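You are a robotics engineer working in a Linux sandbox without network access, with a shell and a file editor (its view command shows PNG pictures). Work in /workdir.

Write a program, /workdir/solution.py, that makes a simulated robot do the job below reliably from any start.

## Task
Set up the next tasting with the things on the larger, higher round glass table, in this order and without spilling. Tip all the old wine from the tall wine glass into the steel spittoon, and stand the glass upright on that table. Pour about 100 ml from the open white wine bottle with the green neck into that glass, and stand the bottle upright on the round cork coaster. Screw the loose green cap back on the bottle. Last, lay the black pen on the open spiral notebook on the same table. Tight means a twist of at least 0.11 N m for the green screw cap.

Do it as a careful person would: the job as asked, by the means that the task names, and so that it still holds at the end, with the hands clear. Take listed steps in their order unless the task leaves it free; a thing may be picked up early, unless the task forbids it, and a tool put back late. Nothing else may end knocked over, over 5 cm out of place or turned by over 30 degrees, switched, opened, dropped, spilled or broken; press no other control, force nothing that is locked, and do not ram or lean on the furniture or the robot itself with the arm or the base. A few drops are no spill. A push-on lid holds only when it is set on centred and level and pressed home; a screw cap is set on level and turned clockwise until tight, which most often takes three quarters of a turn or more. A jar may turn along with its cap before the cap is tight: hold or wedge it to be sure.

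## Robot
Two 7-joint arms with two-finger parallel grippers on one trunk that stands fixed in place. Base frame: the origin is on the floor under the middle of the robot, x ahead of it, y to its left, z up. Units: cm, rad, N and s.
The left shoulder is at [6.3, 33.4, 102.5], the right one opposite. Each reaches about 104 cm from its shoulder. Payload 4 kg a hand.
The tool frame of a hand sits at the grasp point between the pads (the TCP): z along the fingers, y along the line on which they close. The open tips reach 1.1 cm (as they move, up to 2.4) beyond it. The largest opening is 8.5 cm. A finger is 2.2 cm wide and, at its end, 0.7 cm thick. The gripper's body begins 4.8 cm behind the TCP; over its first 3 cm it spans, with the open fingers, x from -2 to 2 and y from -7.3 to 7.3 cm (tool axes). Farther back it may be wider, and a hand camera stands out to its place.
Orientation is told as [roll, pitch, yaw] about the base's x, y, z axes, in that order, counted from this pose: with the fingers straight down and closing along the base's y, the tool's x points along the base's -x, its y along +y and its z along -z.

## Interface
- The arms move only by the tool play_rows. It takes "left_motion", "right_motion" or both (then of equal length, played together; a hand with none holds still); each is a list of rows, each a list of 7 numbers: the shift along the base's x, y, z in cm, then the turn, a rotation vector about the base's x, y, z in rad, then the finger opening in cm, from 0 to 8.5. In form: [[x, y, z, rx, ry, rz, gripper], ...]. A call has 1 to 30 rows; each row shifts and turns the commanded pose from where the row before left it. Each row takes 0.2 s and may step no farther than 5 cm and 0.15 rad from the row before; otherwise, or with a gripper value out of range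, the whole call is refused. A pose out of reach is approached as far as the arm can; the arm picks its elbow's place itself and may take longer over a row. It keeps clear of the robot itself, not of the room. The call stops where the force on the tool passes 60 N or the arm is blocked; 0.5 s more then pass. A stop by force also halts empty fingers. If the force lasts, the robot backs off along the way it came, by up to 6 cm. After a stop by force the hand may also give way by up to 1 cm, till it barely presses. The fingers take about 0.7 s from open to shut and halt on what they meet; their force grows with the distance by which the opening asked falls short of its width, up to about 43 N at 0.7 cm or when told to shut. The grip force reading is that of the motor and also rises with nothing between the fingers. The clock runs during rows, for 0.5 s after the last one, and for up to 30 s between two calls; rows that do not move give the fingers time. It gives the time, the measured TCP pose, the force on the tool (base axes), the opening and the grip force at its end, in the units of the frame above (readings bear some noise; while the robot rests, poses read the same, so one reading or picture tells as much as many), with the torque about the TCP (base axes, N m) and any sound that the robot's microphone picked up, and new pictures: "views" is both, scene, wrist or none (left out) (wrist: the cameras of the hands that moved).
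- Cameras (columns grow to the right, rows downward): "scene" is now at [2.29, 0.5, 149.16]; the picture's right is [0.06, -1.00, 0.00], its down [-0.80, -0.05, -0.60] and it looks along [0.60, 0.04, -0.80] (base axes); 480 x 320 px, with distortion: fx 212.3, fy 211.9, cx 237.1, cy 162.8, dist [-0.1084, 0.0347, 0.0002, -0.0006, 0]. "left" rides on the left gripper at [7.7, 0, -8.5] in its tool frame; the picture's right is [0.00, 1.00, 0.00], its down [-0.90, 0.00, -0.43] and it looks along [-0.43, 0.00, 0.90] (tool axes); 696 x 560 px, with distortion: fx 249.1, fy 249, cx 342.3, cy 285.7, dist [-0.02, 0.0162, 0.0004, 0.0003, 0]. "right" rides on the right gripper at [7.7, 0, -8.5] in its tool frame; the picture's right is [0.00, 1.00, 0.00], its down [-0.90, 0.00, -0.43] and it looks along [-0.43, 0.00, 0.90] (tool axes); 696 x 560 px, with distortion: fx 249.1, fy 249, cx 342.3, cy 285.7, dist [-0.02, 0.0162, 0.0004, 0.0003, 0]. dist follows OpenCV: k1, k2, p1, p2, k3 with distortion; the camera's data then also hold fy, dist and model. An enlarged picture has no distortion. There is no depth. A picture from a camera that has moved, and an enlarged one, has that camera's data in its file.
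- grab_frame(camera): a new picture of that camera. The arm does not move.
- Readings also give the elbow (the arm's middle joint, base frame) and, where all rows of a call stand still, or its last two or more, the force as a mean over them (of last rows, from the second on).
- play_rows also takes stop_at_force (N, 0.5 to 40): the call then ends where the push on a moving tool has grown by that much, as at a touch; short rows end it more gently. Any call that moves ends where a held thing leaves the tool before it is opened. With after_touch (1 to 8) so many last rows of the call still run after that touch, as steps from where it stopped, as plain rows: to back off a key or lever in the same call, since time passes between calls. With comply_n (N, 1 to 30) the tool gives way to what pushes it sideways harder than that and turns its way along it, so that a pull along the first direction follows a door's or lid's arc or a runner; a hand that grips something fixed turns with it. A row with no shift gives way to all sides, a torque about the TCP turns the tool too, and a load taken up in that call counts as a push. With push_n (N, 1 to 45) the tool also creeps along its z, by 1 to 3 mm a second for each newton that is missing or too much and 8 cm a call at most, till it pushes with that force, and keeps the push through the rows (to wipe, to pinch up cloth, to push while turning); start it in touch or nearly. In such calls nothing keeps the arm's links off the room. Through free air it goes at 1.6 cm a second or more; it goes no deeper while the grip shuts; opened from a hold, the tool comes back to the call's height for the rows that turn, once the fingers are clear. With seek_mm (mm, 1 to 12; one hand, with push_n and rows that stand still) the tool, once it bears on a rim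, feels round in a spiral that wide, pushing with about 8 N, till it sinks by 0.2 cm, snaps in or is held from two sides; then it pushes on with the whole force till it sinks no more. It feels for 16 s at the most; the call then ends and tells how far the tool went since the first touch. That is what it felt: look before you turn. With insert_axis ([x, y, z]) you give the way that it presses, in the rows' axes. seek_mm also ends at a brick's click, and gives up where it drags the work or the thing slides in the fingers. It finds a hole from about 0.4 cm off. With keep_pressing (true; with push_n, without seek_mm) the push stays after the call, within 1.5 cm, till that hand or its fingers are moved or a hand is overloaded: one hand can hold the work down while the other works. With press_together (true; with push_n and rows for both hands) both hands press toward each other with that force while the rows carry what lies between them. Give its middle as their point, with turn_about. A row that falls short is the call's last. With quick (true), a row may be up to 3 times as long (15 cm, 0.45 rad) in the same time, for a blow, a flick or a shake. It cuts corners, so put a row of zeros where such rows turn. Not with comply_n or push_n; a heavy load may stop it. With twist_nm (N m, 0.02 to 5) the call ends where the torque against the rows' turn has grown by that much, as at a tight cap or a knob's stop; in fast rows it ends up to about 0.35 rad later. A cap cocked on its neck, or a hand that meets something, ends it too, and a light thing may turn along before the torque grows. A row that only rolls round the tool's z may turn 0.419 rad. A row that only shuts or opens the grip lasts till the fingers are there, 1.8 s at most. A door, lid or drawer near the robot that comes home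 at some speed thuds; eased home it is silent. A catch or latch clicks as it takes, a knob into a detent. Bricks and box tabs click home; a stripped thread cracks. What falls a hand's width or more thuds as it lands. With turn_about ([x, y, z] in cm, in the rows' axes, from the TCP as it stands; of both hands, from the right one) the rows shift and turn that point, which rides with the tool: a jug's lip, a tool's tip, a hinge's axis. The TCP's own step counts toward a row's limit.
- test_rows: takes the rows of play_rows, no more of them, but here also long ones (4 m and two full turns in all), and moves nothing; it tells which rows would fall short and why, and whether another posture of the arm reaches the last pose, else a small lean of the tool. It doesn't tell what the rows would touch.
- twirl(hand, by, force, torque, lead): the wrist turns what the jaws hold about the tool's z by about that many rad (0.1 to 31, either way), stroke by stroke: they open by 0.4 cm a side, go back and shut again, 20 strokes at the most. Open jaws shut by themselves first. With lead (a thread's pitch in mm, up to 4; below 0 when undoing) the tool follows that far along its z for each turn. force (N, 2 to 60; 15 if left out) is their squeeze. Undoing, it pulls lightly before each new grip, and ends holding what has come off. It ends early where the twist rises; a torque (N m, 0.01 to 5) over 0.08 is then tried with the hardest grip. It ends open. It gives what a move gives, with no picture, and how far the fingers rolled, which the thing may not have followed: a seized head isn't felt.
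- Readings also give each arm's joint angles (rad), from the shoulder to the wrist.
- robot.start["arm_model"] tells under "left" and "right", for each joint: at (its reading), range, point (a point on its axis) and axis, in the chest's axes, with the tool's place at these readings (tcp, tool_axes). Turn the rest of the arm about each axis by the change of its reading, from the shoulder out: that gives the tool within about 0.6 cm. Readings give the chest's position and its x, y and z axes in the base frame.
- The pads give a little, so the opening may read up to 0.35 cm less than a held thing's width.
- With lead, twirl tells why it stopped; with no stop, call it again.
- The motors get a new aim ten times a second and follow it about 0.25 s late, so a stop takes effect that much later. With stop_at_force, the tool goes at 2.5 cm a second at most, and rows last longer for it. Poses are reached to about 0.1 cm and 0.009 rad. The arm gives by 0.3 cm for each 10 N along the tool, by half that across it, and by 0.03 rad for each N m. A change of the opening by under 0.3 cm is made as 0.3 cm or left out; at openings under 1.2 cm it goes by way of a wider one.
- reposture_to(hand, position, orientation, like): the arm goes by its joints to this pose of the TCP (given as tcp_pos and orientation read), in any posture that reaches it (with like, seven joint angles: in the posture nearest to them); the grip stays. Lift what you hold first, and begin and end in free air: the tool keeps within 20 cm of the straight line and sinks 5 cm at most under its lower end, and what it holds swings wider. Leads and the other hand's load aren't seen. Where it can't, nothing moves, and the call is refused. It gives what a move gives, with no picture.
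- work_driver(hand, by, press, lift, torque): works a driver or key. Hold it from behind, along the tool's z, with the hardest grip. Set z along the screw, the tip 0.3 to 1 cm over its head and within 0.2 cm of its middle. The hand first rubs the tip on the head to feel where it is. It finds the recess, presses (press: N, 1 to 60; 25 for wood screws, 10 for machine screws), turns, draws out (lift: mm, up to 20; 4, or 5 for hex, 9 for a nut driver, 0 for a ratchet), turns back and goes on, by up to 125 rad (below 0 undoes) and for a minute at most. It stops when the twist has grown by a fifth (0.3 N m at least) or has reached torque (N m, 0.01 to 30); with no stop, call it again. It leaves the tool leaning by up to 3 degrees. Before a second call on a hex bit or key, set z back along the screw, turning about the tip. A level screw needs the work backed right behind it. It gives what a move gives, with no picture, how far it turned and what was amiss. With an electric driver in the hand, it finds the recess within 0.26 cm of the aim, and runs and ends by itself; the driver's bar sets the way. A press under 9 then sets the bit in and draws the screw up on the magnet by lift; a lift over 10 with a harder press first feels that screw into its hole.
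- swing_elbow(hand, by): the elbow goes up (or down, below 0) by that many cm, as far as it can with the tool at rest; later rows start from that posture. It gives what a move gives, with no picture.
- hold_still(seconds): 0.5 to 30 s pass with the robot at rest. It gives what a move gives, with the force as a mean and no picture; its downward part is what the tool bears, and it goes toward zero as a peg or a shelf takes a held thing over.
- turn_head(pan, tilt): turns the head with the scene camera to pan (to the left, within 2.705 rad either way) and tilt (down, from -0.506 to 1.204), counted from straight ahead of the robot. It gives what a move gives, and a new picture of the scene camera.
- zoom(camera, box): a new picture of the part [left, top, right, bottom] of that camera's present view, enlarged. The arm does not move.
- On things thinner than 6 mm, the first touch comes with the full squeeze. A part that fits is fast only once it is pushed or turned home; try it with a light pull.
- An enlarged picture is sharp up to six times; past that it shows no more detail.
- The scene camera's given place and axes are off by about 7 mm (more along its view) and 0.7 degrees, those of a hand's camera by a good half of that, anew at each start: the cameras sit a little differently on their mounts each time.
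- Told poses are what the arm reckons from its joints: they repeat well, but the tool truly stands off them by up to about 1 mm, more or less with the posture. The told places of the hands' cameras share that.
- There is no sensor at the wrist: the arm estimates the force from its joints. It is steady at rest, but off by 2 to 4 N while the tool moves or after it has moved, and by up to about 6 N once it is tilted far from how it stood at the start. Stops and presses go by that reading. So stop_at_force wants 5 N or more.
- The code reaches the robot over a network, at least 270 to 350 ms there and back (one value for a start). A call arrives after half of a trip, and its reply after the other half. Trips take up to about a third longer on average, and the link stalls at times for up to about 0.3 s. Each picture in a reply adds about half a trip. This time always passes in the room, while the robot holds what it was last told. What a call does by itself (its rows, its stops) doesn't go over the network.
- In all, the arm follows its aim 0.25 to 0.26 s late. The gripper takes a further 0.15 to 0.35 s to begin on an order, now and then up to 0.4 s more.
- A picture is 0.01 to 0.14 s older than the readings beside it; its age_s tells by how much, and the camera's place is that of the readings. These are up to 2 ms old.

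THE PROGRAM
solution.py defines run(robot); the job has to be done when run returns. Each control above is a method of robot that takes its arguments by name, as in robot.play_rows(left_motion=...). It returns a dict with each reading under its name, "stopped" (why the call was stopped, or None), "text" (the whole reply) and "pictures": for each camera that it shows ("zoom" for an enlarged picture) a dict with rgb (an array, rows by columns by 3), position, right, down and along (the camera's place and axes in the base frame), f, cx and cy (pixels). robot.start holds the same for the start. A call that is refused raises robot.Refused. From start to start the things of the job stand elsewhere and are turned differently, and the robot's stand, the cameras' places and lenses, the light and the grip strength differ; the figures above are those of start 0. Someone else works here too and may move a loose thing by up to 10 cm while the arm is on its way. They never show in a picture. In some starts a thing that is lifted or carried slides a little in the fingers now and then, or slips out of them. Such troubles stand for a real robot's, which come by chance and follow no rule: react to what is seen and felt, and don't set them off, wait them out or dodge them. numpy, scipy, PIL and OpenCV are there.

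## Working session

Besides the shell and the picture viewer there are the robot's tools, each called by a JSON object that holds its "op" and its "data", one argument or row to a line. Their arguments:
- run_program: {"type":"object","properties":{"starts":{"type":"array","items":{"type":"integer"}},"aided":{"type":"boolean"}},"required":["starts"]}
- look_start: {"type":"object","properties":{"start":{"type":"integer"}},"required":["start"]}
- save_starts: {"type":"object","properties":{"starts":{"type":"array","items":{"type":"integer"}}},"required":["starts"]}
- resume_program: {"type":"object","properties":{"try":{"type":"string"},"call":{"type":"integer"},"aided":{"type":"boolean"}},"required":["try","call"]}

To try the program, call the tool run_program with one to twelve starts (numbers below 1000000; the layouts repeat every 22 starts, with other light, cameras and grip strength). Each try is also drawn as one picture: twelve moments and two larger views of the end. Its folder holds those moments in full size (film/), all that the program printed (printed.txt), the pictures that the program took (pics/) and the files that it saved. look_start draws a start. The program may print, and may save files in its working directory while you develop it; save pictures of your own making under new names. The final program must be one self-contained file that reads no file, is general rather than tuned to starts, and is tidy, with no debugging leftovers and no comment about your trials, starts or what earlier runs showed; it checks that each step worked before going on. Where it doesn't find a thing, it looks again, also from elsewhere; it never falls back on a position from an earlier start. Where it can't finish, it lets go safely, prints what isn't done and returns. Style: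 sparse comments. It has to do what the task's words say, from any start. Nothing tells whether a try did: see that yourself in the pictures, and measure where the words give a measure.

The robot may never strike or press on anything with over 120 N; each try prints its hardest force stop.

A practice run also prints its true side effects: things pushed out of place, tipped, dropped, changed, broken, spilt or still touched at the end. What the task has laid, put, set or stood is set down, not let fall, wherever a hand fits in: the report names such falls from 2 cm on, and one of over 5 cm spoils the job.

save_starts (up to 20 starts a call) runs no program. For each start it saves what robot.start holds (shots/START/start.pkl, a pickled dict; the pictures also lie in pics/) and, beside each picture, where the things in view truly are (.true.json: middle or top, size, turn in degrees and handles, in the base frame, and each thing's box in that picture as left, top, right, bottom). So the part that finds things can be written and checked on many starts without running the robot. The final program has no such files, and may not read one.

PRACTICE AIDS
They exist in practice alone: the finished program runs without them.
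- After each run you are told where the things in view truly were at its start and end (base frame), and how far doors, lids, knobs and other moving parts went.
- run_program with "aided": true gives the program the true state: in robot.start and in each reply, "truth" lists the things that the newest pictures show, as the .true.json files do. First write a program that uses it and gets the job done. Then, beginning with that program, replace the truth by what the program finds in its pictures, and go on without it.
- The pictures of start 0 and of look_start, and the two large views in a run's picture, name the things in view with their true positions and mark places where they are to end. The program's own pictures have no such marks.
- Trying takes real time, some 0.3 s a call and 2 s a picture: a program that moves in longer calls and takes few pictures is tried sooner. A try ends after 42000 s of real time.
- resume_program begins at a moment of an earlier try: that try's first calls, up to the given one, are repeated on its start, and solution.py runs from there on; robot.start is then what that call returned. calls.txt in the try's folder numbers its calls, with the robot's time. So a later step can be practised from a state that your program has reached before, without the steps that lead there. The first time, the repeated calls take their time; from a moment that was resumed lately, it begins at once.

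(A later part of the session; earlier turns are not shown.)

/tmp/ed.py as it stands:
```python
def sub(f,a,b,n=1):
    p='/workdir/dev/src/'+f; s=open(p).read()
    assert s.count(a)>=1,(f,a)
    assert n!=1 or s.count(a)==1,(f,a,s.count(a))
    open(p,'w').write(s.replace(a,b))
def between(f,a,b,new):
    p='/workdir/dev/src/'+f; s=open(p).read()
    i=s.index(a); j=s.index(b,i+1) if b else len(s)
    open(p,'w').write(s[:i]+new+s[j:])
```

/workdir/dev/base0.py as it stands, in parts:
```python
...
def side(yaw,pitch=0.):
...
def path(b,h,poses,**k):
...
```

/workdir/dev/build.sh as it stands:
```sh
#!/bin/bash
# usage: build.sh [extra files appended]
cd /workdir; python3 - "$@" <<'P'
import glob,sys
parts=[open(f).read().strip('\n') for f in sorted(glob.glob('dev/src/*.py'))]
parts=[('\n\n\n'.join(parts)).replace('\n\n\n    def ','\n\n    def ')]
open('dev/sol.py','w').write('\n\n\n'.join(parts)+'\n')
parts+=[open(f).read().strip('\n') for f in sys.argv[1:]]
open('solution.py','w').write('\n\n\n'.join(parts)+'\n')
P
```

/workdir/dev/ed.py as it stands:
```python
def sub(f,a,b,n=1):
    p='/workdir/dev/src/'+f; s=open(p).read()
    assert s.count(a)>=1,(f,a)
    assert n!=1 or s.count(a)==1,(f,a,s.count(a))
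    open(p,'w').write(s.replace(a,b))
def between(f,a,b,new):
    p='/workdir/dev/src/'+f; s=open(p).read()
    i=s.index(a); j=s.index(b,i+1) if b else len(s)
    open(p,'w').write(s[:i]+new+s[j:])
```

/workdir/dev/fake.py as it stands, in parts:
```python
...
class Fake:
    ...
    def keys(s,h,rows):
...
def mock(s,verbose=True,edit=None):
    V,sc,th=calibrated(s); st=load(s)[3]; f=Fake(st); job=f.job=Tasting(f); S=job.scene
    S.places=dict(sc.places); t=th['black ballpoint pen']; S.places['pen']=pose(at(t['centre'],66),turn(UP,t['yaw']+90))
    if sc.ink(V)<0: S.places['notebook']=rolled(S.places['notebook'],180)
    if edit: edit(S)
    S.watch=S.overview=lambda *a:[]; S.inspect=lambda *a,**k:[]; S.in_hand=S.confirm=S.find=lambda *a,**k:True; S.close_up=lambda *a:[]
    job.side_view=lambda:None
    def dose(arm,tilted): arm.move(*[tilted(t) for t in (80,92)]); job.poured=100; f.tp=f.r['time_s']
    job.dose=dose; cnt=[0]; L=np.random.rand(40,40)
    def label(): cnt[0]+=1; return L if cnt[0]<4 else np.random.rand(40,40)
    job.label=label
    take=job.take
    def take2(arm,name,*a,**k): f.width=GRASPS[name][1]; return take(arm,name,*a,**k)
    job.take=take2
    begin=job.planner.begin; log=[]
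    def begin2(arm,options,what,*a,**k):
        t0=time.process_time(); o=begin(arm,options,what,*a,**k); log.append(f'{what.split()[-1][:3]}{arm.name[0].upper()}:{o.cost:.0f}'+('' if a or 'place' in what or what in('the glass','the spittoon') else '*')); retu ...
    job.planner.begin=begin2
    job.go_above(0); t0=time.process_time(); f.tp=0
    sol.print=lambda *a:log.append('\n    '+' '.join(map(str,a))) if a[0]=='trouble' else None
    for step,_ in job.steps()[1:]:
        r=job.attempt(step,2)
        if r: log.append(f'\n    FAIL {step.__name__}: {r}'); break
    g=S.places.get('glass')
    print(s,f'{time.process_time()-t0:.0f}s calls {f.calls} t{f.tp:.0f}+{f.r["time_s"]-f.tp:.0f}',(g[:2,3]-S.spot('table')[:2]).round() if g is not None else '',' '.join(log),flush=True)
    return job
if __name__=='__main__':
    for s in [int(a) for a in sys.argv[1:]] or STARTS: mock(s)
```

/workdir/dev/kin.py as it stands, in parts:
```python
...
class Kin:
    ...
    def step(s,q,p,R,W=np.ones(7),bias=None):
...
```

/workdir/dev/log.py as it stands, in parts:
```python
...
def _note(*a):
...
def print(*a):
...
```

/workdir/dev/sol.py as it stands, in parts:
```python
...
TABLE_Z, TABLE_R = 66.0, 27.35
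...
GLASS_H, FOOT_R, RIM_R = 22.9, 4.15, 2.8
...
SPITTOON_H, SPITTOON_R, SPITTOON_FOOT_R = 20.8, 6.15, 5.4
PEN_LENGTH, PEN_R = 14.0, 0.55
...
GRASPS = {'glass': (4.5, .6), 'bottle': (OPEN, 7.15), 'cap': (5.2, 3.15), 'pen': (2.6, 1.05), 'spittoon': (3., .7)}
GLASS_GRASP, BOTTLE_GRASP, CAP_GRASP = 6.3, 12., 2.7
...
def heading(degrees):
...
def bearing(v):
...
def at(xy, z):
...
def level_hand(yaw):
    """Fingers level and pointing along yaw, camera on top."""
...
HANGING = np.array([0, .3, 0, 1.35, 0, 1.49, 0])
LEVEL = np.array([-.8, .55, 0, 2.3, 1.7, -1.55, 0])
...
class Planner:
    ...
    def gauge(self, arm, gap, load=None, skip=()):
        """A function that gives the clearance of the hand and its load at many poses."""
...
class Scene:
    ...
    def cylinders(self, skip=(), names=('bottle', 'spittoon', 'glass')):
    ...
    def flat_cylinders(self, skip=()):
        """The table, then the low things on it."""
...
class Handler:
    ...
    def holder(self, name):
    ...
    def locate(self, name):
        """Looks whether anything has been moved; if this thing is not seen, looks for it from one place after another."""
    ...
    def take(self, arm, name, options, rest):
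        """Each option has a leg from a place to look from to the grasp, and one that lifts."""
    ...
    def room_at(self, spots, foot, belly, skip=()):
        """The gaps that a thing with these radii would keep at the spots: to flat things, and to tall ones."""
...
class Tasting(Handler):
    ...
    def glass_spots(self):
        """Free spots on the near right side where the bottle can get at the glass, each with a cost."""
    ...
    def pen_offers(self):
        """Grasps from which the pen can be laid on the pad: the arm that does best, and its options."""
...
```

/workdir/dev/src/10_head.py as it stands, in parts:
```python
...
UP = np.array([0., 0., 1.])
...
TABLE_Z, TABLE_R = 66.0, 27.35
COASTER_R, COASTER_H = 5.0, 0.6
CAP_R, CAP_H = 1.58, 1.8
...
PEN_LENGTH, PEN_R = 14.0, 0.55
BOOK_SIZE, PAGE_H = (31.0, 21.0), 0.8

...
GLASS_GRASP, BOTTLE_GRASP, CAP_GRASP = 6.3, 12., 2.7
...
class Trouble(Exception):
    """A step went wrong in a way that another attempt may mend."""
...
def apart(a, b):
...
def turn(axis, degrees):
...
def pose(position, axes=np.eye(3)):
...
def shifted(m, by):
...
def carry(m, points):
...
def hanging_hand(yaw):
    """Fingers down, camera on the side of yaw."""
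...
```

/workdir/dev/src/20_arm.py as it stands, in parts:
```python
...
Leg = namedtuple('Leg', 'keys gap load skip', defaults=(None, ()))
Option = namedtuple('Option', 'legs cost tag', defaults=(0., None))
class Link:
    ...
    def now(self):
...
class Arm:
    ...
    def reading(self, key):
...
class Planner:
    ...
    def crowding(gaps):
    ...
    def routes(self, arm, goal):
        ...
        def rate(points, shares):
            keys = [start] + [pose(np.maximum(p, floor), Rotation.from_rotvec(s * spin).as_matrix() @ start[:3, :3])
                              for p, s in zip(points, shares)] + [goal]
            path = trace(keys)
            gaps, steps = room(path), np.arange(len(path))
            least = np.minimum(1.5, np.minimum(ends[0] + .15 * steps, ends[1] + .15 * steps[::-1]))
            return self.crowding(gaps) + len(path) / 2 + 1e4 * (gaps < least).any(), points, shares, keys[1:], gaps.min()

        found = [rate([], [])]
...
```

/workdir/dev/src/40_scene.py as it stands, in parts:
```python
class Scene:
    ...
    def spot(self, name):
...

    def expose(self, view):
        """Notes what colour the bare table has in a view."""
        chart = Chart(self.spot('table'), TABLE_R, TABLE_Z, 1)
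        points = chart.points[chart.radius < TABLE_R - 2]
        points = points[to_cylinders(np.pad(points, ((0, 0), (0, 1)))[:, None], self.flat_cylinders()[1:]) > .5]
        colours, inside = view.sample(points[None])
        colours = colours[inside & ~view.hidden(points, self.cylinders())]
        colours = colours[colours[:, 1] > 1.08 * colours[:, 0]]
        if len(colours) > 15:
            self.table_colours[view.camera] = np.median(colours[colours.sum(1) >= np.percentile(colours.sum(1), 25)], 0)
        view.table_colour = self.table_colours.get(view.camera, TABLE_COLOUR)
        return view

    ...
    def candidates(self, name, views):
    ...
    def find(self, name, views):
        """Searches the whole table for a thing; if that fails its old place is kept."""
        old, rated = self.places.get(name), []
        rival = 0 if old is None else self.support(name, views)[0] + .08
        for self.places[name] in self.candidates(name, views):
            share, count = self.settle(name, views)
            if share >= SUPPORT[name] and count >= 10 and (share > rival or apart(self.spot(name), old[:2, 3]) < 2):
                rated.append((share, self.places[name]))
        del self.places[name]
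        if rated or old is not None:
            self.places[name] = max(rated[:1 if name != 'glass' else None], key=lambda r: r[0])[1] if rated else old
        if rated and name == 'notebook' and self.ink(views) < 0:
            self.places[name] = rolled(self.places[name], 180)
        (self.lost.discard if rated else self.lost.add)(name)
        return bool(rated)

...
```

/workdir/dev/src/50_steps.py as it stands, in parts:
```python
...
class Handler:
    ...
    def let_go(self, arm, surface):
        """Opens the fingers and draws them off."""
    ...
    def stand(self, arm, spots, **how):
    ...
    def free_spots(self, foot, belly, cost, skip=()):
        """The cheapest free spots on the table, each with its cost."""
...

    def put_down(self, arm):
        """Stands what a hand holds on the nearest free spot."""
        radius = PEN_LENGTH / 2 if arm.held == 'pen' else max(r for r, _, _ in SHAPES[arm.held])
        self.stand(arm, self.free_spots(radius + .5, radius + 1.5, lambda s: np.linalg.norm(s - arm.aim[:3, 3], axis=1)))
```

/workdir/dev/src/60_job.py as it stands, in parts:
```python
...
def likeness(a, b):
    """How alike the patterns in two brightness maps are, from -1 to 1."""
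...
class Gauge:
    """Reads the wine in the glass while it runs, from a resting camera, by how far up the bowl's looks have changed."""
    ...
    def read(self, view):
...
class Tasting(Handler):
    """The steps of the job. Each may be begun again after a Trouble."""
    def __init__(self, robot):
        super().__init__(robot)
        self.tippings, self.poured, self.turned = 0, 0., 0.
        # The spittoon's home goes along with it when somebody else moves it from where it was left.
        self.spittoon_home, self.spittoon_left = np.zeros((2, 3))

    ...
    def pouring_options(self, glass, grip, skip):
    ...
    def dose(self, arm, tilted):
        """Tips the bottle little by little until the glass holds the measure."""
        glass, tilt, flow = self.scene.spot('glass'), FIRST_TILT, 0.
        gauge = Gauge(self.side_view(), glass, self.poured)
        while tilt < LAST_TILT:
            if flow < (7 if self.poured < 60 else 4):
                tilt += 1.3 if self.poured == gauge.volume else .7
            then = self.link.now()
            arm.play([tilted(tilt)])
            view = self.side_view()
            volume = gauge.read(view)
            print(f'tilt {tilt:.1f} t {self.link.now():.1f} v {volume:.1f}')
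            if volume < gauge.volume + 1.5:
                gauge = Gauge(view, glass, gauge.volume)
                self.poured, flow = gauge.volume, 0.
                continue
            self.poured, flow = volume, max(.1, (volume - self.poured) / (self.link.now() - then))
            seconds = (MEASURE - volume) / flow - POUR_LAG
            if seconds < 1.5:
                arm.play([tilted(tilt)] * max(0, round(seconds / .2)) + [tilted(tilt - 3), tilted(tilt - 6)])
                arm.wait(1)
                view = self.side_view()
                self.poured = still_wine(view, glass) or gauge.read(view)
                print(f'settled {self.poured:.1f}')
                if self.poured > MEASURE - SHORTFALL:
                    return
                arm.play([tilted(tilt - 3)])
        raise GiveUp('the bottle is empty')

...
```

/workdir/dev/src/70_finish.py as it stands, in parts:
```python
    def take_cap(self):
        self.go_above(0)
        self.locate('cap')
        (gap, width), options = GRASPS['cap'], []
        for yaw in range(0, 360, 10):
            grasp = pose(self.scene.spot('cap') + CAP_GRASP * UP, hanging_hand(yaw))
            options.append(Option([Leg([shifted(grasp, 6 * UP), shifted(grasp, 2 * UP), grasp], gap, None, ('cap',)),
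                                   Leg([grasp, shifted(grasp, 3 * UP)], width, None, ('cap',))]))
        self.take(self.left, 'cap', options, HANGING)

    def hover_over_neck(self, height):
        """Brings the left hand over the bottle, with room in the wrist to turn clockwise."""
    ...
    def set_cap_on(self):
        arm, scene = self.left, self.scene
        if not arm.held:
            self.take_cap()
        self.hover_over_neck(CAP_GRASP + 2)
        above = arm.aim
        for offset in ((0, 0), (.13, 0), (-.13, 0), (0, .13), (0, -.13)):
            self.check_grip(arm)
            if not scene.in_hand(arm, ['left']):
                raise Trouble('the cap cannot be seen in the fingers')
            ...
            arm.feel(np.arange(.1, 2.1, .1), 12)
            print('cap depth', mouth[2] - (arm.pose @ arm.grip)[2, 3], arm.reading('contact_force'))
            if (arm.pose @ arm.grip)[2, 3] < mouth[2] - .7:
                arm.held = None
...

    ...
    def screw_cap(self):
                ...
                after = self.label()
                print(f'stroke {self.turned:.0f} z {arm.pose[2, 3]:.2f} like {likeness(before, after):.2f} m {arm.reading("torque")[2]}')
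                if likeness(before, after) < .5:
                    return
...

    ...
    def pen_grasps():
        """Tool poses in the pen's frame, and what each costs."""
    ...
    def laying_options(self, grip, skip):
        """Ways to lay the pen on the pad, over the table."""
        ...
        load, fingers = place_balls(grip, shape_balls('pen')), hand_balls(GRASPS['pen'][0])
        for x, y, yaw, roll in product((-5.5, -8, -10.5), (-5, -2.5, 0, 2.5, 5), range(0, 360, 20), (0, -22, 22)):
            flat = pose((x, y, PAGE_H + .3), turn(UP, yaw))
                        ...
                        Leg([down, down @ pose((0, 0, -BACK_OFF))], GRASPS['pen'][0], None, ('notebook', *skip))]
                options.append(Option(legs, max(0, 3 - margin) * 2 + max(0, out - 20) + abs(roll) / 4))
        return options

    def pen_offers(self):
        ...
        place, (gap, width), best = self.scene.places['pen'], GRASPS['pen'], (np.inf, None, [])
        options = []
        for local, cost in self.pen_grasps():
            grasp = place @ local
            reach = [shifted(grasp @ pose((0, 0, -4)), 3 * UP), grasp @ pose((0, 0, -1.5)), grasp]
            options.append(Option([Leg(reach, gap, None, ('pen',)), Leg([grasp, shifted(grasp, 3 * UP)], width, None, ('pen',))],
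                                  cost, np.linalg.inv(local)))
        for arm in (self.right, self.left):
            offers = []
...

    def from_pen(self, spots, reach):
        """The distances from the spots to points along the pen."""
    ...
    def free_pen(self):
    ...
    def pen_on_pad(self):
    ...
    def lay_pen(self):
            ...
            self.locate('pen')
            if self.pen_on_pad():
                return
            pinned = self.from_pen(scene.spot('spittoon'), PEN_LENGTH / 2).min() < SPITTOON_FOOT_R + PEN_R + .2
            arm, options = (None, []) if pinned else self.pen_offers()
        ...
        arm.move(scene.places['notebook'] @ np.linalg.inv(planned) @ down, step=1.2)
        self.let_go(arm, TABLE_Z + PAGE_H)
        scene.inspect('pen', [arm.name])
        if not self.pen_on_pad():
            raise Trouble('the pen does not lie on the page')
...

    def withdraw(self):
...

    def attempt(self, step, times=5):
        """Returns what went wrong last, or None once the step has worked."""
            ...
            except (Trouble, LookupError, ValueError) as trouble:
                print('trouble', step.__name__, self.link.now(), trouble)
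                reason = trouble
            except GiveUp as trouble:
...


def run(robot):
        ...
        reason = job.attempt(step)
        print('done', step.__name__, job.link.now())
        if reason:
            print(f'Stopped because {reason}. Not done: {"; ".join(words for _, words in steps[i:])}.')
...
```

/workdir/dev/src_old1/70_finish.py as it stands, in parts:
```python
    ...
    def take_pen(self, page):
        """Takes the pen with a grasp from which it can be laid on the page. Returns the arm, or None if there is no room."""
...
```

```bash
cd /workdir/dev && python3 - <<'E'
from ed import *
sub('10_head.py',"BOOK_SIZE, PAGE_H = (31.0, 21.0), 0.8","BOOK_SIZE, PAGE_H, COVER_H = (31.0, 21.0), 0.8, 0.4")
sub('40_scene.py','''    def expose(self, view):''','''    def underlay(self, spot):
        """The thickness of the coaster or the notebook, if one of them lies at that spot."""
        if 'coaster' in self.places and apart(spot, self.spot('coaster')) < COASTER_R:
            return COASTER_H
        if 'notebook' in self.places:
            x, y, _ = carry(np.linalg.inv(self.places['notebook']), spot)
            if abs(x) < BOOK_SIZE[0] / 2 and abs(y) < BOOK_SIZE[1] / 2:
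                return PAGE_H if x < 0 else COVER_H
        return 0.

    def expose(self, view):''')
sub('40_scene.py','''        for self.places[name] in self.candidates(name, views):
''','''        for place in self.candidates(name, views):
            rise = self.underlay(place[:3, 3]) if name in ('bottle', 'glass', 'cap', 'pen') else 0
            self.places[name] = shifted(place, rise * UP)
''')
sub('20_arm.py','''            return self.crowding(gaps) + len(path) / 2 + 1e4 * (gaps < least).any(), points, shares, keys[1:], gaps.min()
''','''            height = (path[:, 2, 3] - floor[2]).sum() if arm.held == 'spittoon' else 0
            cost = self.crowding(gaps) + len(path) / 2 + height + 1e4 * (gaps < least).any()
            return cost, points, shares, keys[1:], gaps.min()
''')
sub('50_steps.py','''    def put_down(self, arm):''','''    def put_down(self, arm, room=1.5):''')
sub('50_steps.py','''        self.stand(arm, self.free_spots(radius + .5, radius + 1.5, lambda s: np.linalg.norm(s - arm.aim[:3, 3], axis=1)))''',
'''        here = arm.aim[:3, 3]
        self.stand(arm, self.free_spots(radius + .5, radius + room, lambda spots: np.linalg.norm(spots - here, axis=1)))''')
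sub('70_finish.py','''        for yaw in range(0, 360, 10):
            grasp = pose(self.scene.spot('cap') + CAP_GRASP * UP, hanging_hand(yaw))
            options.append(Option([Leg([shifted(grasp, 6 * UP), shifted(grasp, 2 * UP), grasp], gap, None, ('cap',)),
                                   Leg([grasp, shifted(grasp, 3 * UP)], width, None, ('cap',))]))
''','''        for yaw, slant in product(range(0, 360, 10), (0, -25, 25)):
            middle = pose(self.scene.spot('cap') + CAP_H / 2 * UP, hanging_hand(yaw) @ turn((0, 1, 0), slant))
            reach = [middle @ pose((CAP_H / 2 - CAP_GRASP - abs(slant) / 60 - back) * UP) for back in (6, 2, 0)]
            lift = [reach[-1], shifted(reach[-1], 3 * UP)]
            options.append(Option([Leg(reach, gap, None, ('cap',)), Leg(lift, width, None, ('cap',))], 10 * abs(slant)))
''')
sub('70_finish.py','''            self.take_cap()
        self.hover_over_neck(CAP_GRASP + 2)
''','''            self.take_cap()
        if arm.grip[2, 2] > -.98:
            self.put_down(arm, room=7)
            raise Trouble('the cap had to be moved before it could be taken from straight above')
        self.hover_over_neck(CAP_GRASP + 2)
''')
sub('70_finish.py',"""            print('cap depth', mouth[2] - (arm.pose @ arm.grip)[2, 3], arm.reading('contact_force'))
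""","")
sub('70_finish.py',"""                print(f'stroke {self.turned:.0f} z {arm.pose[2, 3]:.2f} like {likeness(before, after):.2f} m {arm.reading("torque")[2]}')
""","")
sub('60_job.py',"""            print(f'tilt {tilt:.1f} t {self.link.now():.1f} v {volume:.1f}')
""","")
sub('60_job.py',"""                print(f'settled {self.poured:.1f}')
""","")
sub('70_finish.py',"""                print('trouble', step.__name__, self.link.now(), trouble)
""","""                print(f'Setback: {trouble}.')
""")
sub('70_finish.py',"""        print('done', step.__name__, job.link.now())
""","")
sub('70_finish.py',"def attempt(self, step, times=5):","def attempt(self, step, times=8):")
sub('70_finish.py',"product((-5.5, -8, -10.5),","product((-4.5, -7, -9.5),")
sub('70_finish.py',"""max(0, 3 - margin) * 2 + max(0, out - 20) + abs(roll) / 4))""","""max(0, 2.5 - margin) * 2 + max(0, out - 22) + abs(roll) / 4 + np.hypot(x, y) / 2))""")
sub('70_finish.py',"""        options = []
        for local, cost in self.pen_grasps():""","""        options, skip = [], ('pen', 'notebook') if place[2, 3] > TABLE_Z + .2 else ('pen',)
        for local, cost in self.pen_grasps():""")
sub('70_finish.py',"""            options.append(Option([Leg(reach, gap, None, ('pen',)), Leg([grasp, shifted(grasp, 3 * UP)], width, None, ('pen',))],
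                                  cost, np.linalg.inv(local)))
""","""            legs = [Leg(reach, gap, None, skip), Leg([grasp, shifted(grasp, 3 * UP)], width, None, skip)]
            options.append(Option(legs, cost, np.linalg.inv(local)))
""")
sub('70_finish.py',"""            if self.pen_on_pad():
                return
            pinned""","""            if self.pen_laid and self.pen_on_pad():
                return
            self.pen_laid = False
            pinned""")
sub('70_finish.py',"""        self.let_go(arm, TABLE_Z + PAGE_H)
""","""        self.let_go(arm, TABLE_Z + PAGE_H)
        self.pen_laid = True
""")
sub('60_job.py',"self.tippings, self.poured, self.turned = 0, 0., 0.","self.tippings, self.poured, self.turned, self.pen_laid = 0, 0., 0., False")
s=open('fake.py').read()
s=s.replace("if a[0]=='trouble' else None","if a[0].startswith('Setback') else None")
open('fake.py','w').write(s)
s=open('log.py').read()
s+='''
_attempt, _read, _still, _likeness = Tasting.attempt, Gauge.read, still_wine, likeness


def _attempt2(self, step, *a):
    reason = _attempt(self, step, *a)
    _note('done', step.__name__, self.link.now(), reason or '')
    return reason


def _told(name, function):
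    def wrapped(*a):
        value = function(*a)
        _note(name, round(float(value), 2))
        return value
    return wrapped


Tasting.attempt, Gauge.read, still_wine, likeness = _attempt2, _told('gauge', _read), _told('still', _still), _told('like', _likeness)
'''
open('log.py','w').write(s)
E
cd /workdir && dev/build.sh && awk 'length>120' solution.py | wc -l && wc -l solution.py && bash dev/mockall.sh
```

```text
44
1932 solution.py
22 7s calls 74 t123+139 [-15. -15.] glaR:0 spiR:33 glaR:8 botL:0 glaR:21 glaL:61 botL:0 capL:21 botL:174 penR:94 notR:27
23 8s calls 89 t117+173 [-21.  -6.] glaR:0 spiR:40 glaR:3 botL:0 glaR:11 glaL:58 botL:23 capL:23 botL:174 spiR:9 spiR:10 penR:85 notR:17 spiR:2 spiR:4
24 8s calls 82 t121+150 [-16. -14.] glaR:0 spiR:33 glaR:24 botL:0 glaR:20 glaL:63 botL:0 capL:21 botL:174 spiR:5 spiR:5 penL:108 notL:15
25 8s calls 88 t117+171 [-15. -15.] glaR:0 spiR:44 glaR:10 botL:0 glaR:20 glaL:61 botL:1 capL:21 botL:174 spiR:7 spiR:8 penR:100 notR:16 spiR:0 spiR:0
26 8s calls 76 t122+146 [-18. -12.] glaR:0 spiR:33 glaR:18 botL:0 glaR:11 glaL:64 botL:0 capL:21 botL:174 penL:77 notL:10
27 7s calls 73 t121+134 [-18. -12.] glaR:0 spiR:33 glaR:24 botL:0 glaR:11 glaL:66 botL:0 capL:21 botL:174 penR:69 notR:12
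28 7s calls 74 t121+138 [-15. -15.] glaR:0 spiR:33 glaR:8 botL:0 glaR:22 glaL:61 botL:1 capL:21 botL:174 penR:88 notR:13
29 8s calls 90 t114+176 [-16. -14.] glaR:0 spiR:53 glaR:29 botL:0 glaR:14 glaL:69 botL:0 capL:21 botL:174 spiR:5 spiR:5 penR:83 notR:17 spiR:0 spiR:0
30 6s calls 75 t121+139 [-19. -10.] glaR:0 spiR:33 glaR:14 botL:18 glaR:11 glaL:65 botL:1 capL:21 botL:174 penR:69 notR:10
31 8s calls 74 t125+142 [-12.  -8.] glaR:0 spiR:33 glaR:73 botL:0 glaR:11 glaL:69 botL:1 capL:21 botL:174 penR:69 notR:9
32 7s calls 74 t122+140 [-15. -12.] glaR:5 spiR:33 glaR:88 botL:19 glaR:11 glaL:77 botL:3 capL:21 botL:174 penR:71 notR:9
33 10s calls 75 t124+145 [-20.  -8.] glaR:0 spiR:33 glaR:29 botL:15 glaR:11 glaL:60 botL:4 capL:21 botL:174 penR:68 notR:10
34 7s calls 80 t117+151 [-18. -12.] glaR:0 spiR:33 glaR:5 botL:0 glaR:13 glaL:60 botL:1 capL:21 botL:174 spiR:3 spiR:3 penR:95 notR:18
35 9s calls 77 t134+142 [-18. -12.] glaR:7 spiR:33 glaR:42 botL:2 glaR:11 glaL:72 botL:1 capL:21 botL:174 penL:77 notL:9
36 7s calls 75 t121+144 [-15. -15.] glaR:0 spiR:33 glaR:31 botL:0 glaR:24 glaL:61 botL:1 capL:21 botL:174 penR:116 notR:38
37 8s calls 75 t124+138 [-19. -10.] glaR:0 spiR:34 glaR:10 botL:0 glaR:11 glaL:59 botL:0 capL:21 botL:174 penR:74 notR:11
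38 6s calls 73 t122+134 [-19. -10.] glaR:0 spiR:33 glaR:19 botL:0 glaR:11 glaL:63 botL:0 capL:21 botL:174 penR:76 notR:16
39 9s calls 75 t124+147 [-19. -10.] glaR:2 spiR:33 glaR:8 botL:0 glaR:11 glaL:59 botL:1 capL:21 botL:174 penR:71 notR:71
41 7s calls 82 t135+144 [-21.  -4.] spiR:13 spiR:20 glaR:0 spiR:34 glaR:0 botL:2 glaR:11 glaL:58 botL:29 capL:21 botL:174 penR:76 notR:11
42 6s calls 77 t120+143 [-16. -14.] glaR:0 spiR:34 glaR:48 botL:0 glaR:11 glaL:70 botL:1 capL:21 botL:174 penL:70 notL:9
43 8s calls 79 t120+161 [-15. -15.] glaR:0 spiR:33 glaR:16 botL:0 glaR:14 glaL:64 botL:0 capL:21 botL:174 penR:109 notR:35
```

```bash
cd /workdir/dev && cat > moved.py <<'E'
from fake import *
import fake
R={'glass':4.3,'bottle':3.65,'spittoon':6.2,'cap':1.6,'coaster':5}
def free(S,name,p,margin):
    if name=='pen': pts=carry(p,[(x,0,0) for x in np.linspace(-7,7,8)]); r=.6
    elif name=='notebook': pts=carry(p,[(x,y,0) for x in np.linspace(-13,13,8) for y in np.linspace(-8,8,5)]); r=2.5
    else: pts=p[None,:3,3]; r=R[name]
    on=carry(p,[(-7.7,0,0)]) if name=='notebook' else pts
    if (np.linalg.norm((on-S.spot('table'))[:,:2],axis=1)+(6 if name=='notebook' else r)>TABLE_R-1).any(): return False
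    cyl=np.vstack([S.cylinders([name]),S.flat_cylinders([name])[1:]])
    return (np.linalg.norm(pts[:,None,:2]-cyl[:,:2],axis=-1)-cyl[:,2]-r).min()>margin
def case(seed):
    rnd=np.random.default_rng(seed); s=STARTS[seed%len(STARTS)]; name=['cap','glass','bottle','coaster','pen','spittoon','notebook','cap'][seed%8]
    def edit(S):
        for _ in range(300):
            by=rnd.uniform(4,10)*heading(rnd.uniform(0,360)); p=shifted(S.places[name],by)
            if free(S,name,p,.8):
                S.places[name]=pose(at(p[:2,3],66),turn(UP,bearing(p[:3,0]))); print(f'[{seed} {name} {by[:2].round()}]',end=' '); return
        print(f'[{seed} {name} -]',end=' ')
    return mock(s,edit=edit)
if __name__=='__main__':
    for seed in (range(int(sys.argv[1]),int(sys.argv[2])) if len(sys.argv)==3 else map(int,sys.argv[1].split(','))): case(seed)
E
sed -i 's/r=job.attempt(step,2)/r=job.attempt(step,3)/' fake.py; export OMP_NUM_THREADS=1; timeout 560 python3 moved.py 0 56 > /tmp/m1.txt 2>&1 & timeout 560 python3 moved.py 56 112 > /tmp/m2.txt 2>&1; wait; cat /tmp/m1.txt /tmp/m2.txt | grep -c "^\["; cat /tmp/m1.txt /tmp/m2.txt | grep -B1 "Setback\|FAIL\|Error\|lag" | cut -c1-220
```

```text
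112
[19 coaster [ 2. -5.]] 42 2s calls 20 t0+79  glaR:0 spiR:34 
    Setback: there is no clear way to a place for the glass. 
    Setback: there is no clear way to a place for the glass. 
    Setback: there is no clear way to a place for the glass. 
    FAIL stand_glass: there is no clear way to a place for the glass
--
[61 spittoon [ 1. -6.]] 42 1s calls 10 t0+45 [ 12. -14.] 
    Setback: there is no clear way to the glass. 
    Setback: there is no clear way to the glass. 
    Setback: there is no clear way to the glass. 
    FAIL empty_glass: there is no clear way to the glass
[62 notebook [-0. -8.]] 43 13s calls 83 t120+164 [-15. -15.] glaR:0 spiR:33 glaR:16 botL:0 glaR:14 glaL:64 botL:0 capL:21 botL:174 spiR:3 spiR:3 
    Setback: there is no clear way to the pen. penL:88 notL:16
--
[70 notebook [-2.  5.]] 29 24s calls 93 t114+184 [-16. -14.] glaR:0 spiR:53 glaR:29 botL:0 glaR:14 glaL:69 botL:0 capL:22 botL:174 spiR:5 spiR:5 penL:95 
    Setback: there is no clear way back for the left hand. 
    Setback: there is no clear way back for the left hand. notL:13 spiR:0 spiR:0
--
[107 coaster [-8.  1.]] 24 15s calls 86 t121+158 [-16. -14.] glaR:0 spiR:33 glaR:19 botL:0 glaR:20 glaL:63 botL:0 capL:21 botL:174 spiR:5 spiR:5 
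    Setback: there is no room to take the pen. spiR:5 spiR:5 
    Setback: there is no room to take the pen. spiR:5 spiR:5 
    Setback: there is no room to take the pen. 
    FAIL lay_pen: there is no room to take the pen
```

```bash
cd /workdir/dev && cat > /tmp/dbg.py <<'E'
import sys; sys.path.insert(0,'/workdir/dev')
from moved import *
for seed in (19,107,61):
    job=case(seed); S=job.scene; T=S.spot('table')
    print('table',T.round(1),{n:((S.spot(n)-T)[:2].round(1).tolist(),round(bearing(S.places[n][:3,0]))) for n in S.places})
    if seed==19:
        print([(round(c),(s-T)[:2].round(1).tolist()) for c,s in job.glass_spots()])
        print('grip yaw',bearing(job.right.aim[:3,2]), job.right.aim.round(2), job.right.grip.round(2))
    if seed==107:
        place=S.places['pen']; 
        for arm in (job.right,job.left):
            g=job.planner.gauge(arm,2.6,None,('pen',))
            print(arm.name,np.sort([g(np.array([place@l, place@l@pose((0,0,-5))])).min() for l,c in job.pen_grasps()])[::-1][:10].round(2))
E
python3 /tmp/dbg.py 2>&1 | grep -v Setback | cut -c1-400
```

```text
[19 coaster [ 2. -5.]] 42 2s calls 20 t0+79  glaR:0 spiR:34 
    FAIL stand_glass: there is no clear way to a place for the glass
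table [55.  -0.1 66. ] {'table': ([0.0, 0.0], 0), 'spittoon': ([-0.1, -9.0], 0), 'bottle': ([-12.1, 18.5], 0), 'coaster': ([-16.4, -7.9], 0), 'notebook': ([18.9, 17.5], 82), 'cap': ([-1.0, 11.5], 0), 'pen': ([-7.4, 0.1], -115)}
[]
grip yaw 50.90681963188542 [[-1.9000e-01  7.5000e-01  6.3000e-01  4.7130e+01]
 [ 2.2000e-01 -5.9000e-01  7.7000e-01 -3.1200e+01]
 [ 9.6000e-01  2.8000e-01 -6.0000e-02  1.0649e+02]
 [ 0.0000e+00  0.0000e+00  0.0000e+00  1.0000e+00]] [[ 0.01  0.16  0.99 -6.22]
 [ 1.   -0.03  0.   -0.  ]
 [ 0.03  0.99 -0.16  0.99]
 [ 0.    0.    0.    1.  ]]
[107 coaster [-8.  1.]] 24 16s calls 86 t121+158 [-16. -14.] glaR:0 spiR:33 glaR:19 botL:0 glaR:20 glaL:63 botL:0 capL:21 botL:174 spiR:5 spiR:5 
    FAIL lay_pen: there is no room to take the pen
table [65.1  4.9 66. ] {'table': ([0.0, 0.0], 0), 'coaster': ([-19.6, -2.0], 0), 'notebook': ([19.9, 2.9], -71), 'pen': ([3.9, -2.8], 175), 'glass': ([-16.5, -13.8], 12), 'bottle': ([-19.6, -2.0], 14), 'spittoon': ([-3.0, -12.2], 0)}
right [0.85 0.85 0.85 0.85 0.85 0.85 0.85 0.85 0.85 0.85]
left [0.85 0.85 0.85 0.85 0.85 0.85 0.85 0.85 0.85 0.85]
[61 spittoon [ 1. -6.]] 42 0s calls 10 t0+45 [ 12. -14.] 
    FAIL empty_glass: there is no clear way to the glass
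table [55.  -0.1 66. ] {'table': ([0.0, 0.0], 0), 'spittoon': ([0.8, -15.2], 0), 'bottle': ([-12.1, 18.5], 0), 'coaster': ([-18.5, -3.3], 0), 'notebook': ([18.9, 17.5], 82), 'glass': ([12.4, -14.4], 0), 'cap': ([-1.0, 11.5], 0), 'pen': ([-7.4, 0.1], -115)}
```

```bash
cd /workdir/dev && cat > /tmp/dbg.py <<'E'
import sys; sys.path.insert(0,'/workdir/dev')
from moved import *
job=case(107); S=job.scene; P=job.planner
rank=P.rank
def rank2(arm,options,*a):
    r=rank(arm,options,*a); print(arm.name,len(options),len(r),[round(o.cost) for o in r]); return r
P.rank=rank2
strain=P.strain
def strain2(*a):
    s=strain(*a); print('  strain',len(s),np.isfinite(s).sum()); return s
P.strain=strain2
job.pen_offers()
print(job.right.aim[:3,3],job.left.aim[:3,3])
E
python3 /tmp/dbg.py 2>&1 | grep -v Setback | cut -c1-200 | head -60
```

```text
[107 coaster [-8.  1.]] 24 16s calls 86 t121+158 [-16. -14.] glaR:0 spiR:33 glaR:19 botL:0 glaR:20 glaL:63 botL:0 capL:21 botL:174 spiR:5 spiR:5 
    FAIL lay_pen: there is no room to take the pen
  strain 40 2
  strain 8 3
right 150 5 [61, 72, 72, 123, 140]
  strain 40 0
  strain 40 0
  strain 40 0
  strain 36 0
right 156 0 []
  strain 40 0
  strain 40 0
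  strain 40 0
  strain 30 0
right 150 0 []
  strain 40 0
  strain 40 0
  strain 40 0
  strain 36 0
right 156 0 []
  strain 40 0
  strain 40 0
  strain 40 0
  strain 40 0
  strain 11 0
right 174 0 []
  strain 40 0
  strain 40 0
  strain 40 0
  strain 40 0
  strain 19 0
right 180 0 []
  strain 26 0
left 150 0 []
[63.77128667 -1.31707474 94.7       ] [ 49.81682418  32.87374894 109.26677531]
```

```bash
cd /workdir/dev && python3 - <<'E'
from ed import *
between('70_finish.py',"            pinned = self.from_pen","        arm = self.holder('pen')",'''            pinned = self.from_pen(scene.spot('spittoon'), PEN_LENGTH / 2).min() < SPITTOON_FOOT_R + PEN_R + .2
            if pinned or not self.take_pen():
                self.free_pen()
                self.locate('pen')
                if not self.take_pen():
                    raise Trouble('there is no room to take the pen')
''')
between('70_finish.py',"    def pen_offers(self):","    def from_pen",'''    def take_pen(self):
        """Takes the pen with the arm and the grasp from which it is best laid on the pad. Returns whether there is one."""
        self.withdraw()
        place, (gap, width) = self.scene.places['pen'], GRASPS['pen']
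        options, skip = [], ('pen', 'notebook') if place[2, 3] > TABLE_Z + .2 else ('pen',)
        for local, cost in self.pen_grasps():
            grasp = place @ local
            reach = [shifted(grasp @ pose((0, 0, -4)), 3 * UP), grasp @ pose((0, 0, -1.5)), grasp]
            legs = [Leg(reach, gap, None, skip), Leg([grasp, shifted(grasp, 3 * UP)], width, None, skip)]
            options.append(Option(legs, cost, np.linalg.inv(local)))
        least, best = np.inf, None
        for arm in (self.right, self.left):
            offers = []
            for option in self.planner.rank(arm, options, 8, HANGING):
                if len(offers) < 3 and option.cost < least:
                    lays = self.planner.rank(arm, self.laying_options(option.tag, ('arm', 'pen')), 2, HANGING)
                    offers += [option._replace(cost=option.cost + lays[1].cost)] if len(lays) == 2 else []
            if offers and min(o.cost for o in offers) < least:
                least, best = min(o.cost for o in offers), (arm, 'pen', offers, HANGING)
        if best:
            self.take(*best)
        return bool(best)

''')
between('60_job.py',"    def glass_spots(self):","        grip, found = np.linalg.inv(pose(BOTTLE_GRASP",'''    def glass_spots(self):
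        """Free spots where the bottle can get at the glass, each with a cost; best on the near right side."""
        scene = self.scene
        radii, bearings = np.array(list(product((15, 17, 19, 21.5), range(148, 300, 6)))).T
        spots = scene.spot('table') + radii[:, None] * heading(bearings)
        low, tall = self.room_at(spots, FOOT_R, 4.3)
        costs = np.maximum(0, 4 - low) ** 2 + np.maximum(0, 7 - tall) ** 2 + 3 * np.maximum(0, abs(bearings - 232) - 42)
        costs += np.maximum(0, 17 - np.linalg.norm(spots - scene.spot('coaster'), axis=1)) ** 2 / 2
''')
E
./build.sh dev/log.py; export OMP_NUM_THREADS=1; python3 moved.py 19,107,70,62 | cut -c1-200; cat > /tmp/dbg.py <<'E'
import sys; sys.path.insert(0,'/workdir/dev')
from moved import *
job=case(19); S=job.scene; P=job.planner; T=S.spot('table')
grip=np.linalg.inv(pose(BOTTLE_GRASP * UP, level_hand(0)))
for r in (15,17,19,21.5):
  for a in range(148,300,12):
    s=T+r*heading(a); low,tall=job.room_at(s[None],FOOT_R,4.3)
    if low[0]>.8 and tall[0]>1.5:
        o=job.pouring_options(s,grip,('arm','bottle'))
        print(r,a,low.round(1),tall.round(1),len(o),[round(x.cost) for x in P.rank(job.left,o,2,LEVEL)])
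E
python3 /tmp/dbg.py | tail -30
```

```text
[19 coaster [ 2. -5.]] 42 5s calls 35 t117+11 [-21.   3.] glaR:0 spiR:34 glaR:68 botL:0 glaR:11 glaL:58 
    Setback: there is no clear way to a place for the bottle. 
    Setback: there is no clear way to a place for the bottle. 
    Setback: there is no clear way to a place for the bottle. 
    FAIL stand_bottle: there is no clear way to a place for the bottle
[107 coaster [-8.  1.]] 24 8s calls 83 t121+156 [-16. -14.] glaR:0 spiR:33 glaR:19 botL:0 glaR:20 glaL:63 botL:0 capL:21 botL:174 spiR:5 spiR:5 penL:103 notL:15
[70 notebook [-2.  5.]] 29 8s calls 94 t114+190 [-16. -14.] glaR:0 spiR:53 glaR:29 botL:0 glaR:14 glaL:69 botL:0 capL:22 botL:174 spiR:5 spiR:5 penL:76 notL:10 spiR:0 spiR:0
[62 notebook [-0. -8.]] 43 8s calls 75 t120+145 [-15. -15.] glaR:0 spiR:33 glaR:16 botL:0 glaR:14 glaL:64 botL:0 capL:21 botL:174 penL:153 notL:15
[19 coaster [ 2. -5.]] 42 5s calls 35 t117+11 [-21.   3.] glaR:0 spiR:34 glaR:68 botL:0 glaR:11 glaL:58 
    Setback: there is no clear way to a place for the bottle. 
    Setback: there is no clear way to a place for the bottle. 
    Setback: there is no clear way to a place for the bottle. 
    FAIL stand_bottle: there is no clear way to a place for the bottle
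21.5 244 [4.3] [3.3] 75 []
21.5 256 [8.] [2.3] 65 []
21.5 268 [11.6] [1.9] 60 []
21.5 280 [15.] [2.1] 55 []
21.5 292 [18.1] [2.9] 55 [27, 49]
```

```bash
cd /workdir/dev/src && awk 'length>120 {print FILENAME":"FNR": "$0}' *.py
```

```text
10_head.py:46: MOUNT_ERROR = {name: share * np.array([.4, .4, .7, .009, .009, .009]) for name, share in (('scene', 1), ('left', .6), ('right', .6))}
10_head.py:294:         return np.linalg.norm(elbow - shoulder) + np.linalg.norm(wrist - elbow) - np.linalg.norm(wrists - shoulder, axis=1)
20_arm.py:37:         self.linkage = Linkage(start['arm_model'][name], pose(start['chest position'], np.transpose(start['chest axes'])))
20_arm.py:46:         return pose(self.reading('tcp_pos'), Rotation.from_euler('xyz', self.reading('orientation')).as_matrix() @ TOOL_ZERO)
20_arm.py:73:         parts = [place_balls(self.pose, hand_balls(min(self.opening, OPEN))), self.linkage.limb_balls(self.joints[None])[0]]
20_arm.py:114:             leg = [pose(a[:3, 3] + t * shift, Rotation.from_rotvec(t * spin).as_matrix() @ a[:3, :3]) for t in eased(length)]
20_arm.py:122:         """Moves through the key poses; with the bottle slowly, so as to stop at once if it slides down onto something."""
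20_arm.py:129:             passed = np.argmin([np.linalg.norm(np.concatenate(difference(self.aim, p)) * np.repeat([1, 25], 3)) for p in path])
20_arm.py:169:         reply = self.link('reposture_to', hand=self.name, position=goal[:3, 3].tolist(), orientation=euler(goal[:3, :3]),
20_arm.py:265:         return np.array([aside, first + inward / 2, middle + inward, last + inward / 2]), np.array([0, 0, rnd.choice([0, .5, .5, 1]), 1])
20_arm.py:320:             remedies = [lambda: self.ready(arm, rest), lambda: self.retreat(self.partner(arm)), lambda: self.park(arm, rest)]
20_arm.py:330:         """Takes the tool the way that it goes when the joints turn evenly. Returns False, unmoved, if that is not clear."""
30_view.py:44:         local = ((points - self.told_position) @ self.told_axes.T - mount[:3]) @ Rotation.from_rotvec(mount[3:]).as_matrix()
35_fit.py:56:         return [ring(green, CAP_R - .06, CAP_H - .05, 20, -1), ring(green, CAP_R - .06, 0, 20, 1), walls(green, CAP_R, .3, CAP_R, CAP_H - .3, 4)]
35_fit.py:63:         return [ring(black, 5.92, SPITTOON_H, 48, -1), ring(black, 5.98, SPITTOON_H + .1, 48, 1), ring(None, SPITTOON_FOOT_R, 0, 30, 1),
35_fit.py:70:         return [line(dark, PEN_R * (UP + s * side) - half, PEN_R * (UP + s * side) + half, s * side, 14) for s in (-1, 1)]
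35_fit.py:71:     corners = np.array([(x * BOOK_SIZE[0] / 2, y * BOOK_SIZE[1] / 2, PAGE_H) for x, y in ((1, 1), (-1, 1), (-1, -1), (1, -1))])
35_fit.py:72:     return [line(bright, .95 * a + .05 * b, .05 * a + .95 * b, (a + b) * (1, 1, 0), 14) for a, b in zip(corners, np.roll(corners, -1, 0))]
35_fit.py:90:         colours, inside = view.sample(points[:, None] + normals[:, None] * (np.arange(-n - 4, n + 5) * self.step)[:, None])
35_fit.py:91:         strength = np.linalg.norm(colours[:, 2:-6] - colours[:, 6:-2], axis=-1) / np.linalg.norm(view.table_colour) / .03
35_fit.py:103:         k = (np.sqrt(self.strength) * (1 - .5 * (self.offsets / self.offsets[-1]) ** 2)).argmax(1).clip(1, len(self.offsets) - 2)
35_fit.py:138:             block[:, column[s.view.camera]] = -np.hstack([normals @ axes, np.cross(points - s.view.position, normals) @ axes])
35_fit.py:151:         places[name] = frames[name] @ pose(shift, Rotation.from_rotvec(spin).as_matrix()) @ np.linalg.inv(frames[name]) @ places[name]
35_fit.py:206:         return cv2.filter2D(field.real.copy(), -1, kernel.real.copy()) - cv2.filter2D(field.imag.copy(), -1, kernel.imag.copy())
40_scene.py:61:         chart = Chart(table, TABLE_R + (16 if name == 'notebook' else 5), TABLE_Z + height, .25 if name in ('pen', 'glass') else .4)
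40_scene.py:64:             charts = [(Chart(table, TABLE_R + 5, TABLE_Z + z, .25), r) for z, r in ((.15, FOOT_R), (12.5, 4.2), (GLASS_H, RIM_R))]
40_scene.py:65:             taken = np.min([np.hypot(*(chart.points[..., :2] - c[:2]).T).T - c[2] for c in tall] + [chart.radius + 9], 0) < 2.5
40_scene.py:69:             pages, spine, yaws, scores = pages[0] / (pages[1] + .5), spine[0] / (spine[1] + .5), np.arange(0, 180, 5), []
40_scene.py:73:                 scores.append(chart.blob(pages, edge < 0, edge < 2.5) + chart.blob(spine, (x < .5) & (edge < 0), (x < 3) & (edge < 0)) / 3 - beyond)
40_scene.py:91:         mark, radius = {'bottle': (green, NECK_R), 'spittoon': (black, 5.9), 'coaster': (orange, COASTER_R), 'cap': (green, CAP_R)}[name]
40_scene.py:104:         """Slides a thing onto the edges near its place. Returns the share of its outline that shows, and how much is in view."""
40_scene.py:110:             self.places[name] = shifted(self.places[name], shifts[np.argmax(score - .3 * np.linalg.norm(shifts, axis=1))])
40_scene.py:159:             points = carry(place, np.vstack([part[1] for part in outline(name, carry(np.linalg.inv(place), self.cameras.eye(camera)))]))
40_scene.py:161:                 views += self.look([camera], np.vstack([points + margin * s * e for s in (-1, 1) for e in np.eye(3)]), name)
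40_scene.py:200:         """How much more blue writing the notebook has on its +x half. The pad is blank, the inside of the cover is not."""
50_steps.py:46:         """Looks whether anything has been moved; if this thing is not seen, looks for it from one place after another."""
60_job.py:88:                                        Leg([down, shifted(down, (BACK_OFF + 2) * UP)], gap, None, ('spittoon',))], price))
60_job.py:179:         if any(still_wine(view, self.scene.spot('glass')) for view in views if view.camera == 'right') and self.tippings < 2:
60_job.py:197:             if not hidden(eye, glass[None] + 12 * UP, np.zeros((0, 4)), scene.cylinders(['glass']) + (0, 0, 3, 0, 0))[0]:
60_job.py:203:         return self.scene.look(['right'], around(self.scene.spot('glass'), 5, TABLE_Z + 8, TABLE_Z + GLASS_H + 6), 'bottle')[0]
70_finish.py:78:             level = pose(self.scene.spot('bottle') + (BOTTLE_H + CAP_GRASP - 1.2) * UP, hanging_hand(bearing(arm.aim[:3, 0])))
70_finish.py:114:             yield shifted(grasp, (along - touch[0], -touch[1], .15 - corners[:, 2].min())), along ** 2 / 3 + abs(tilt) / 6 + abs(lean)
70_finish.py:130:                 options.append(Option(legs, max(0, 2.5 - margin) * 2 + max(0, out - 22) + abs(roll) / 4 + np.hypot(x, y) / 2))
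70_finish.py:134:         """Takes the pen with the arm and the grasp from which it is best laid on the pad. Returns whether there is one."""
70_finish.py:162:         self.move_spittoon(lambda spots: self.from_home(spots) + 3 * np.maximum(0, 13 - self.from_pen(spots, 2).max(-1)) ** 2)
```

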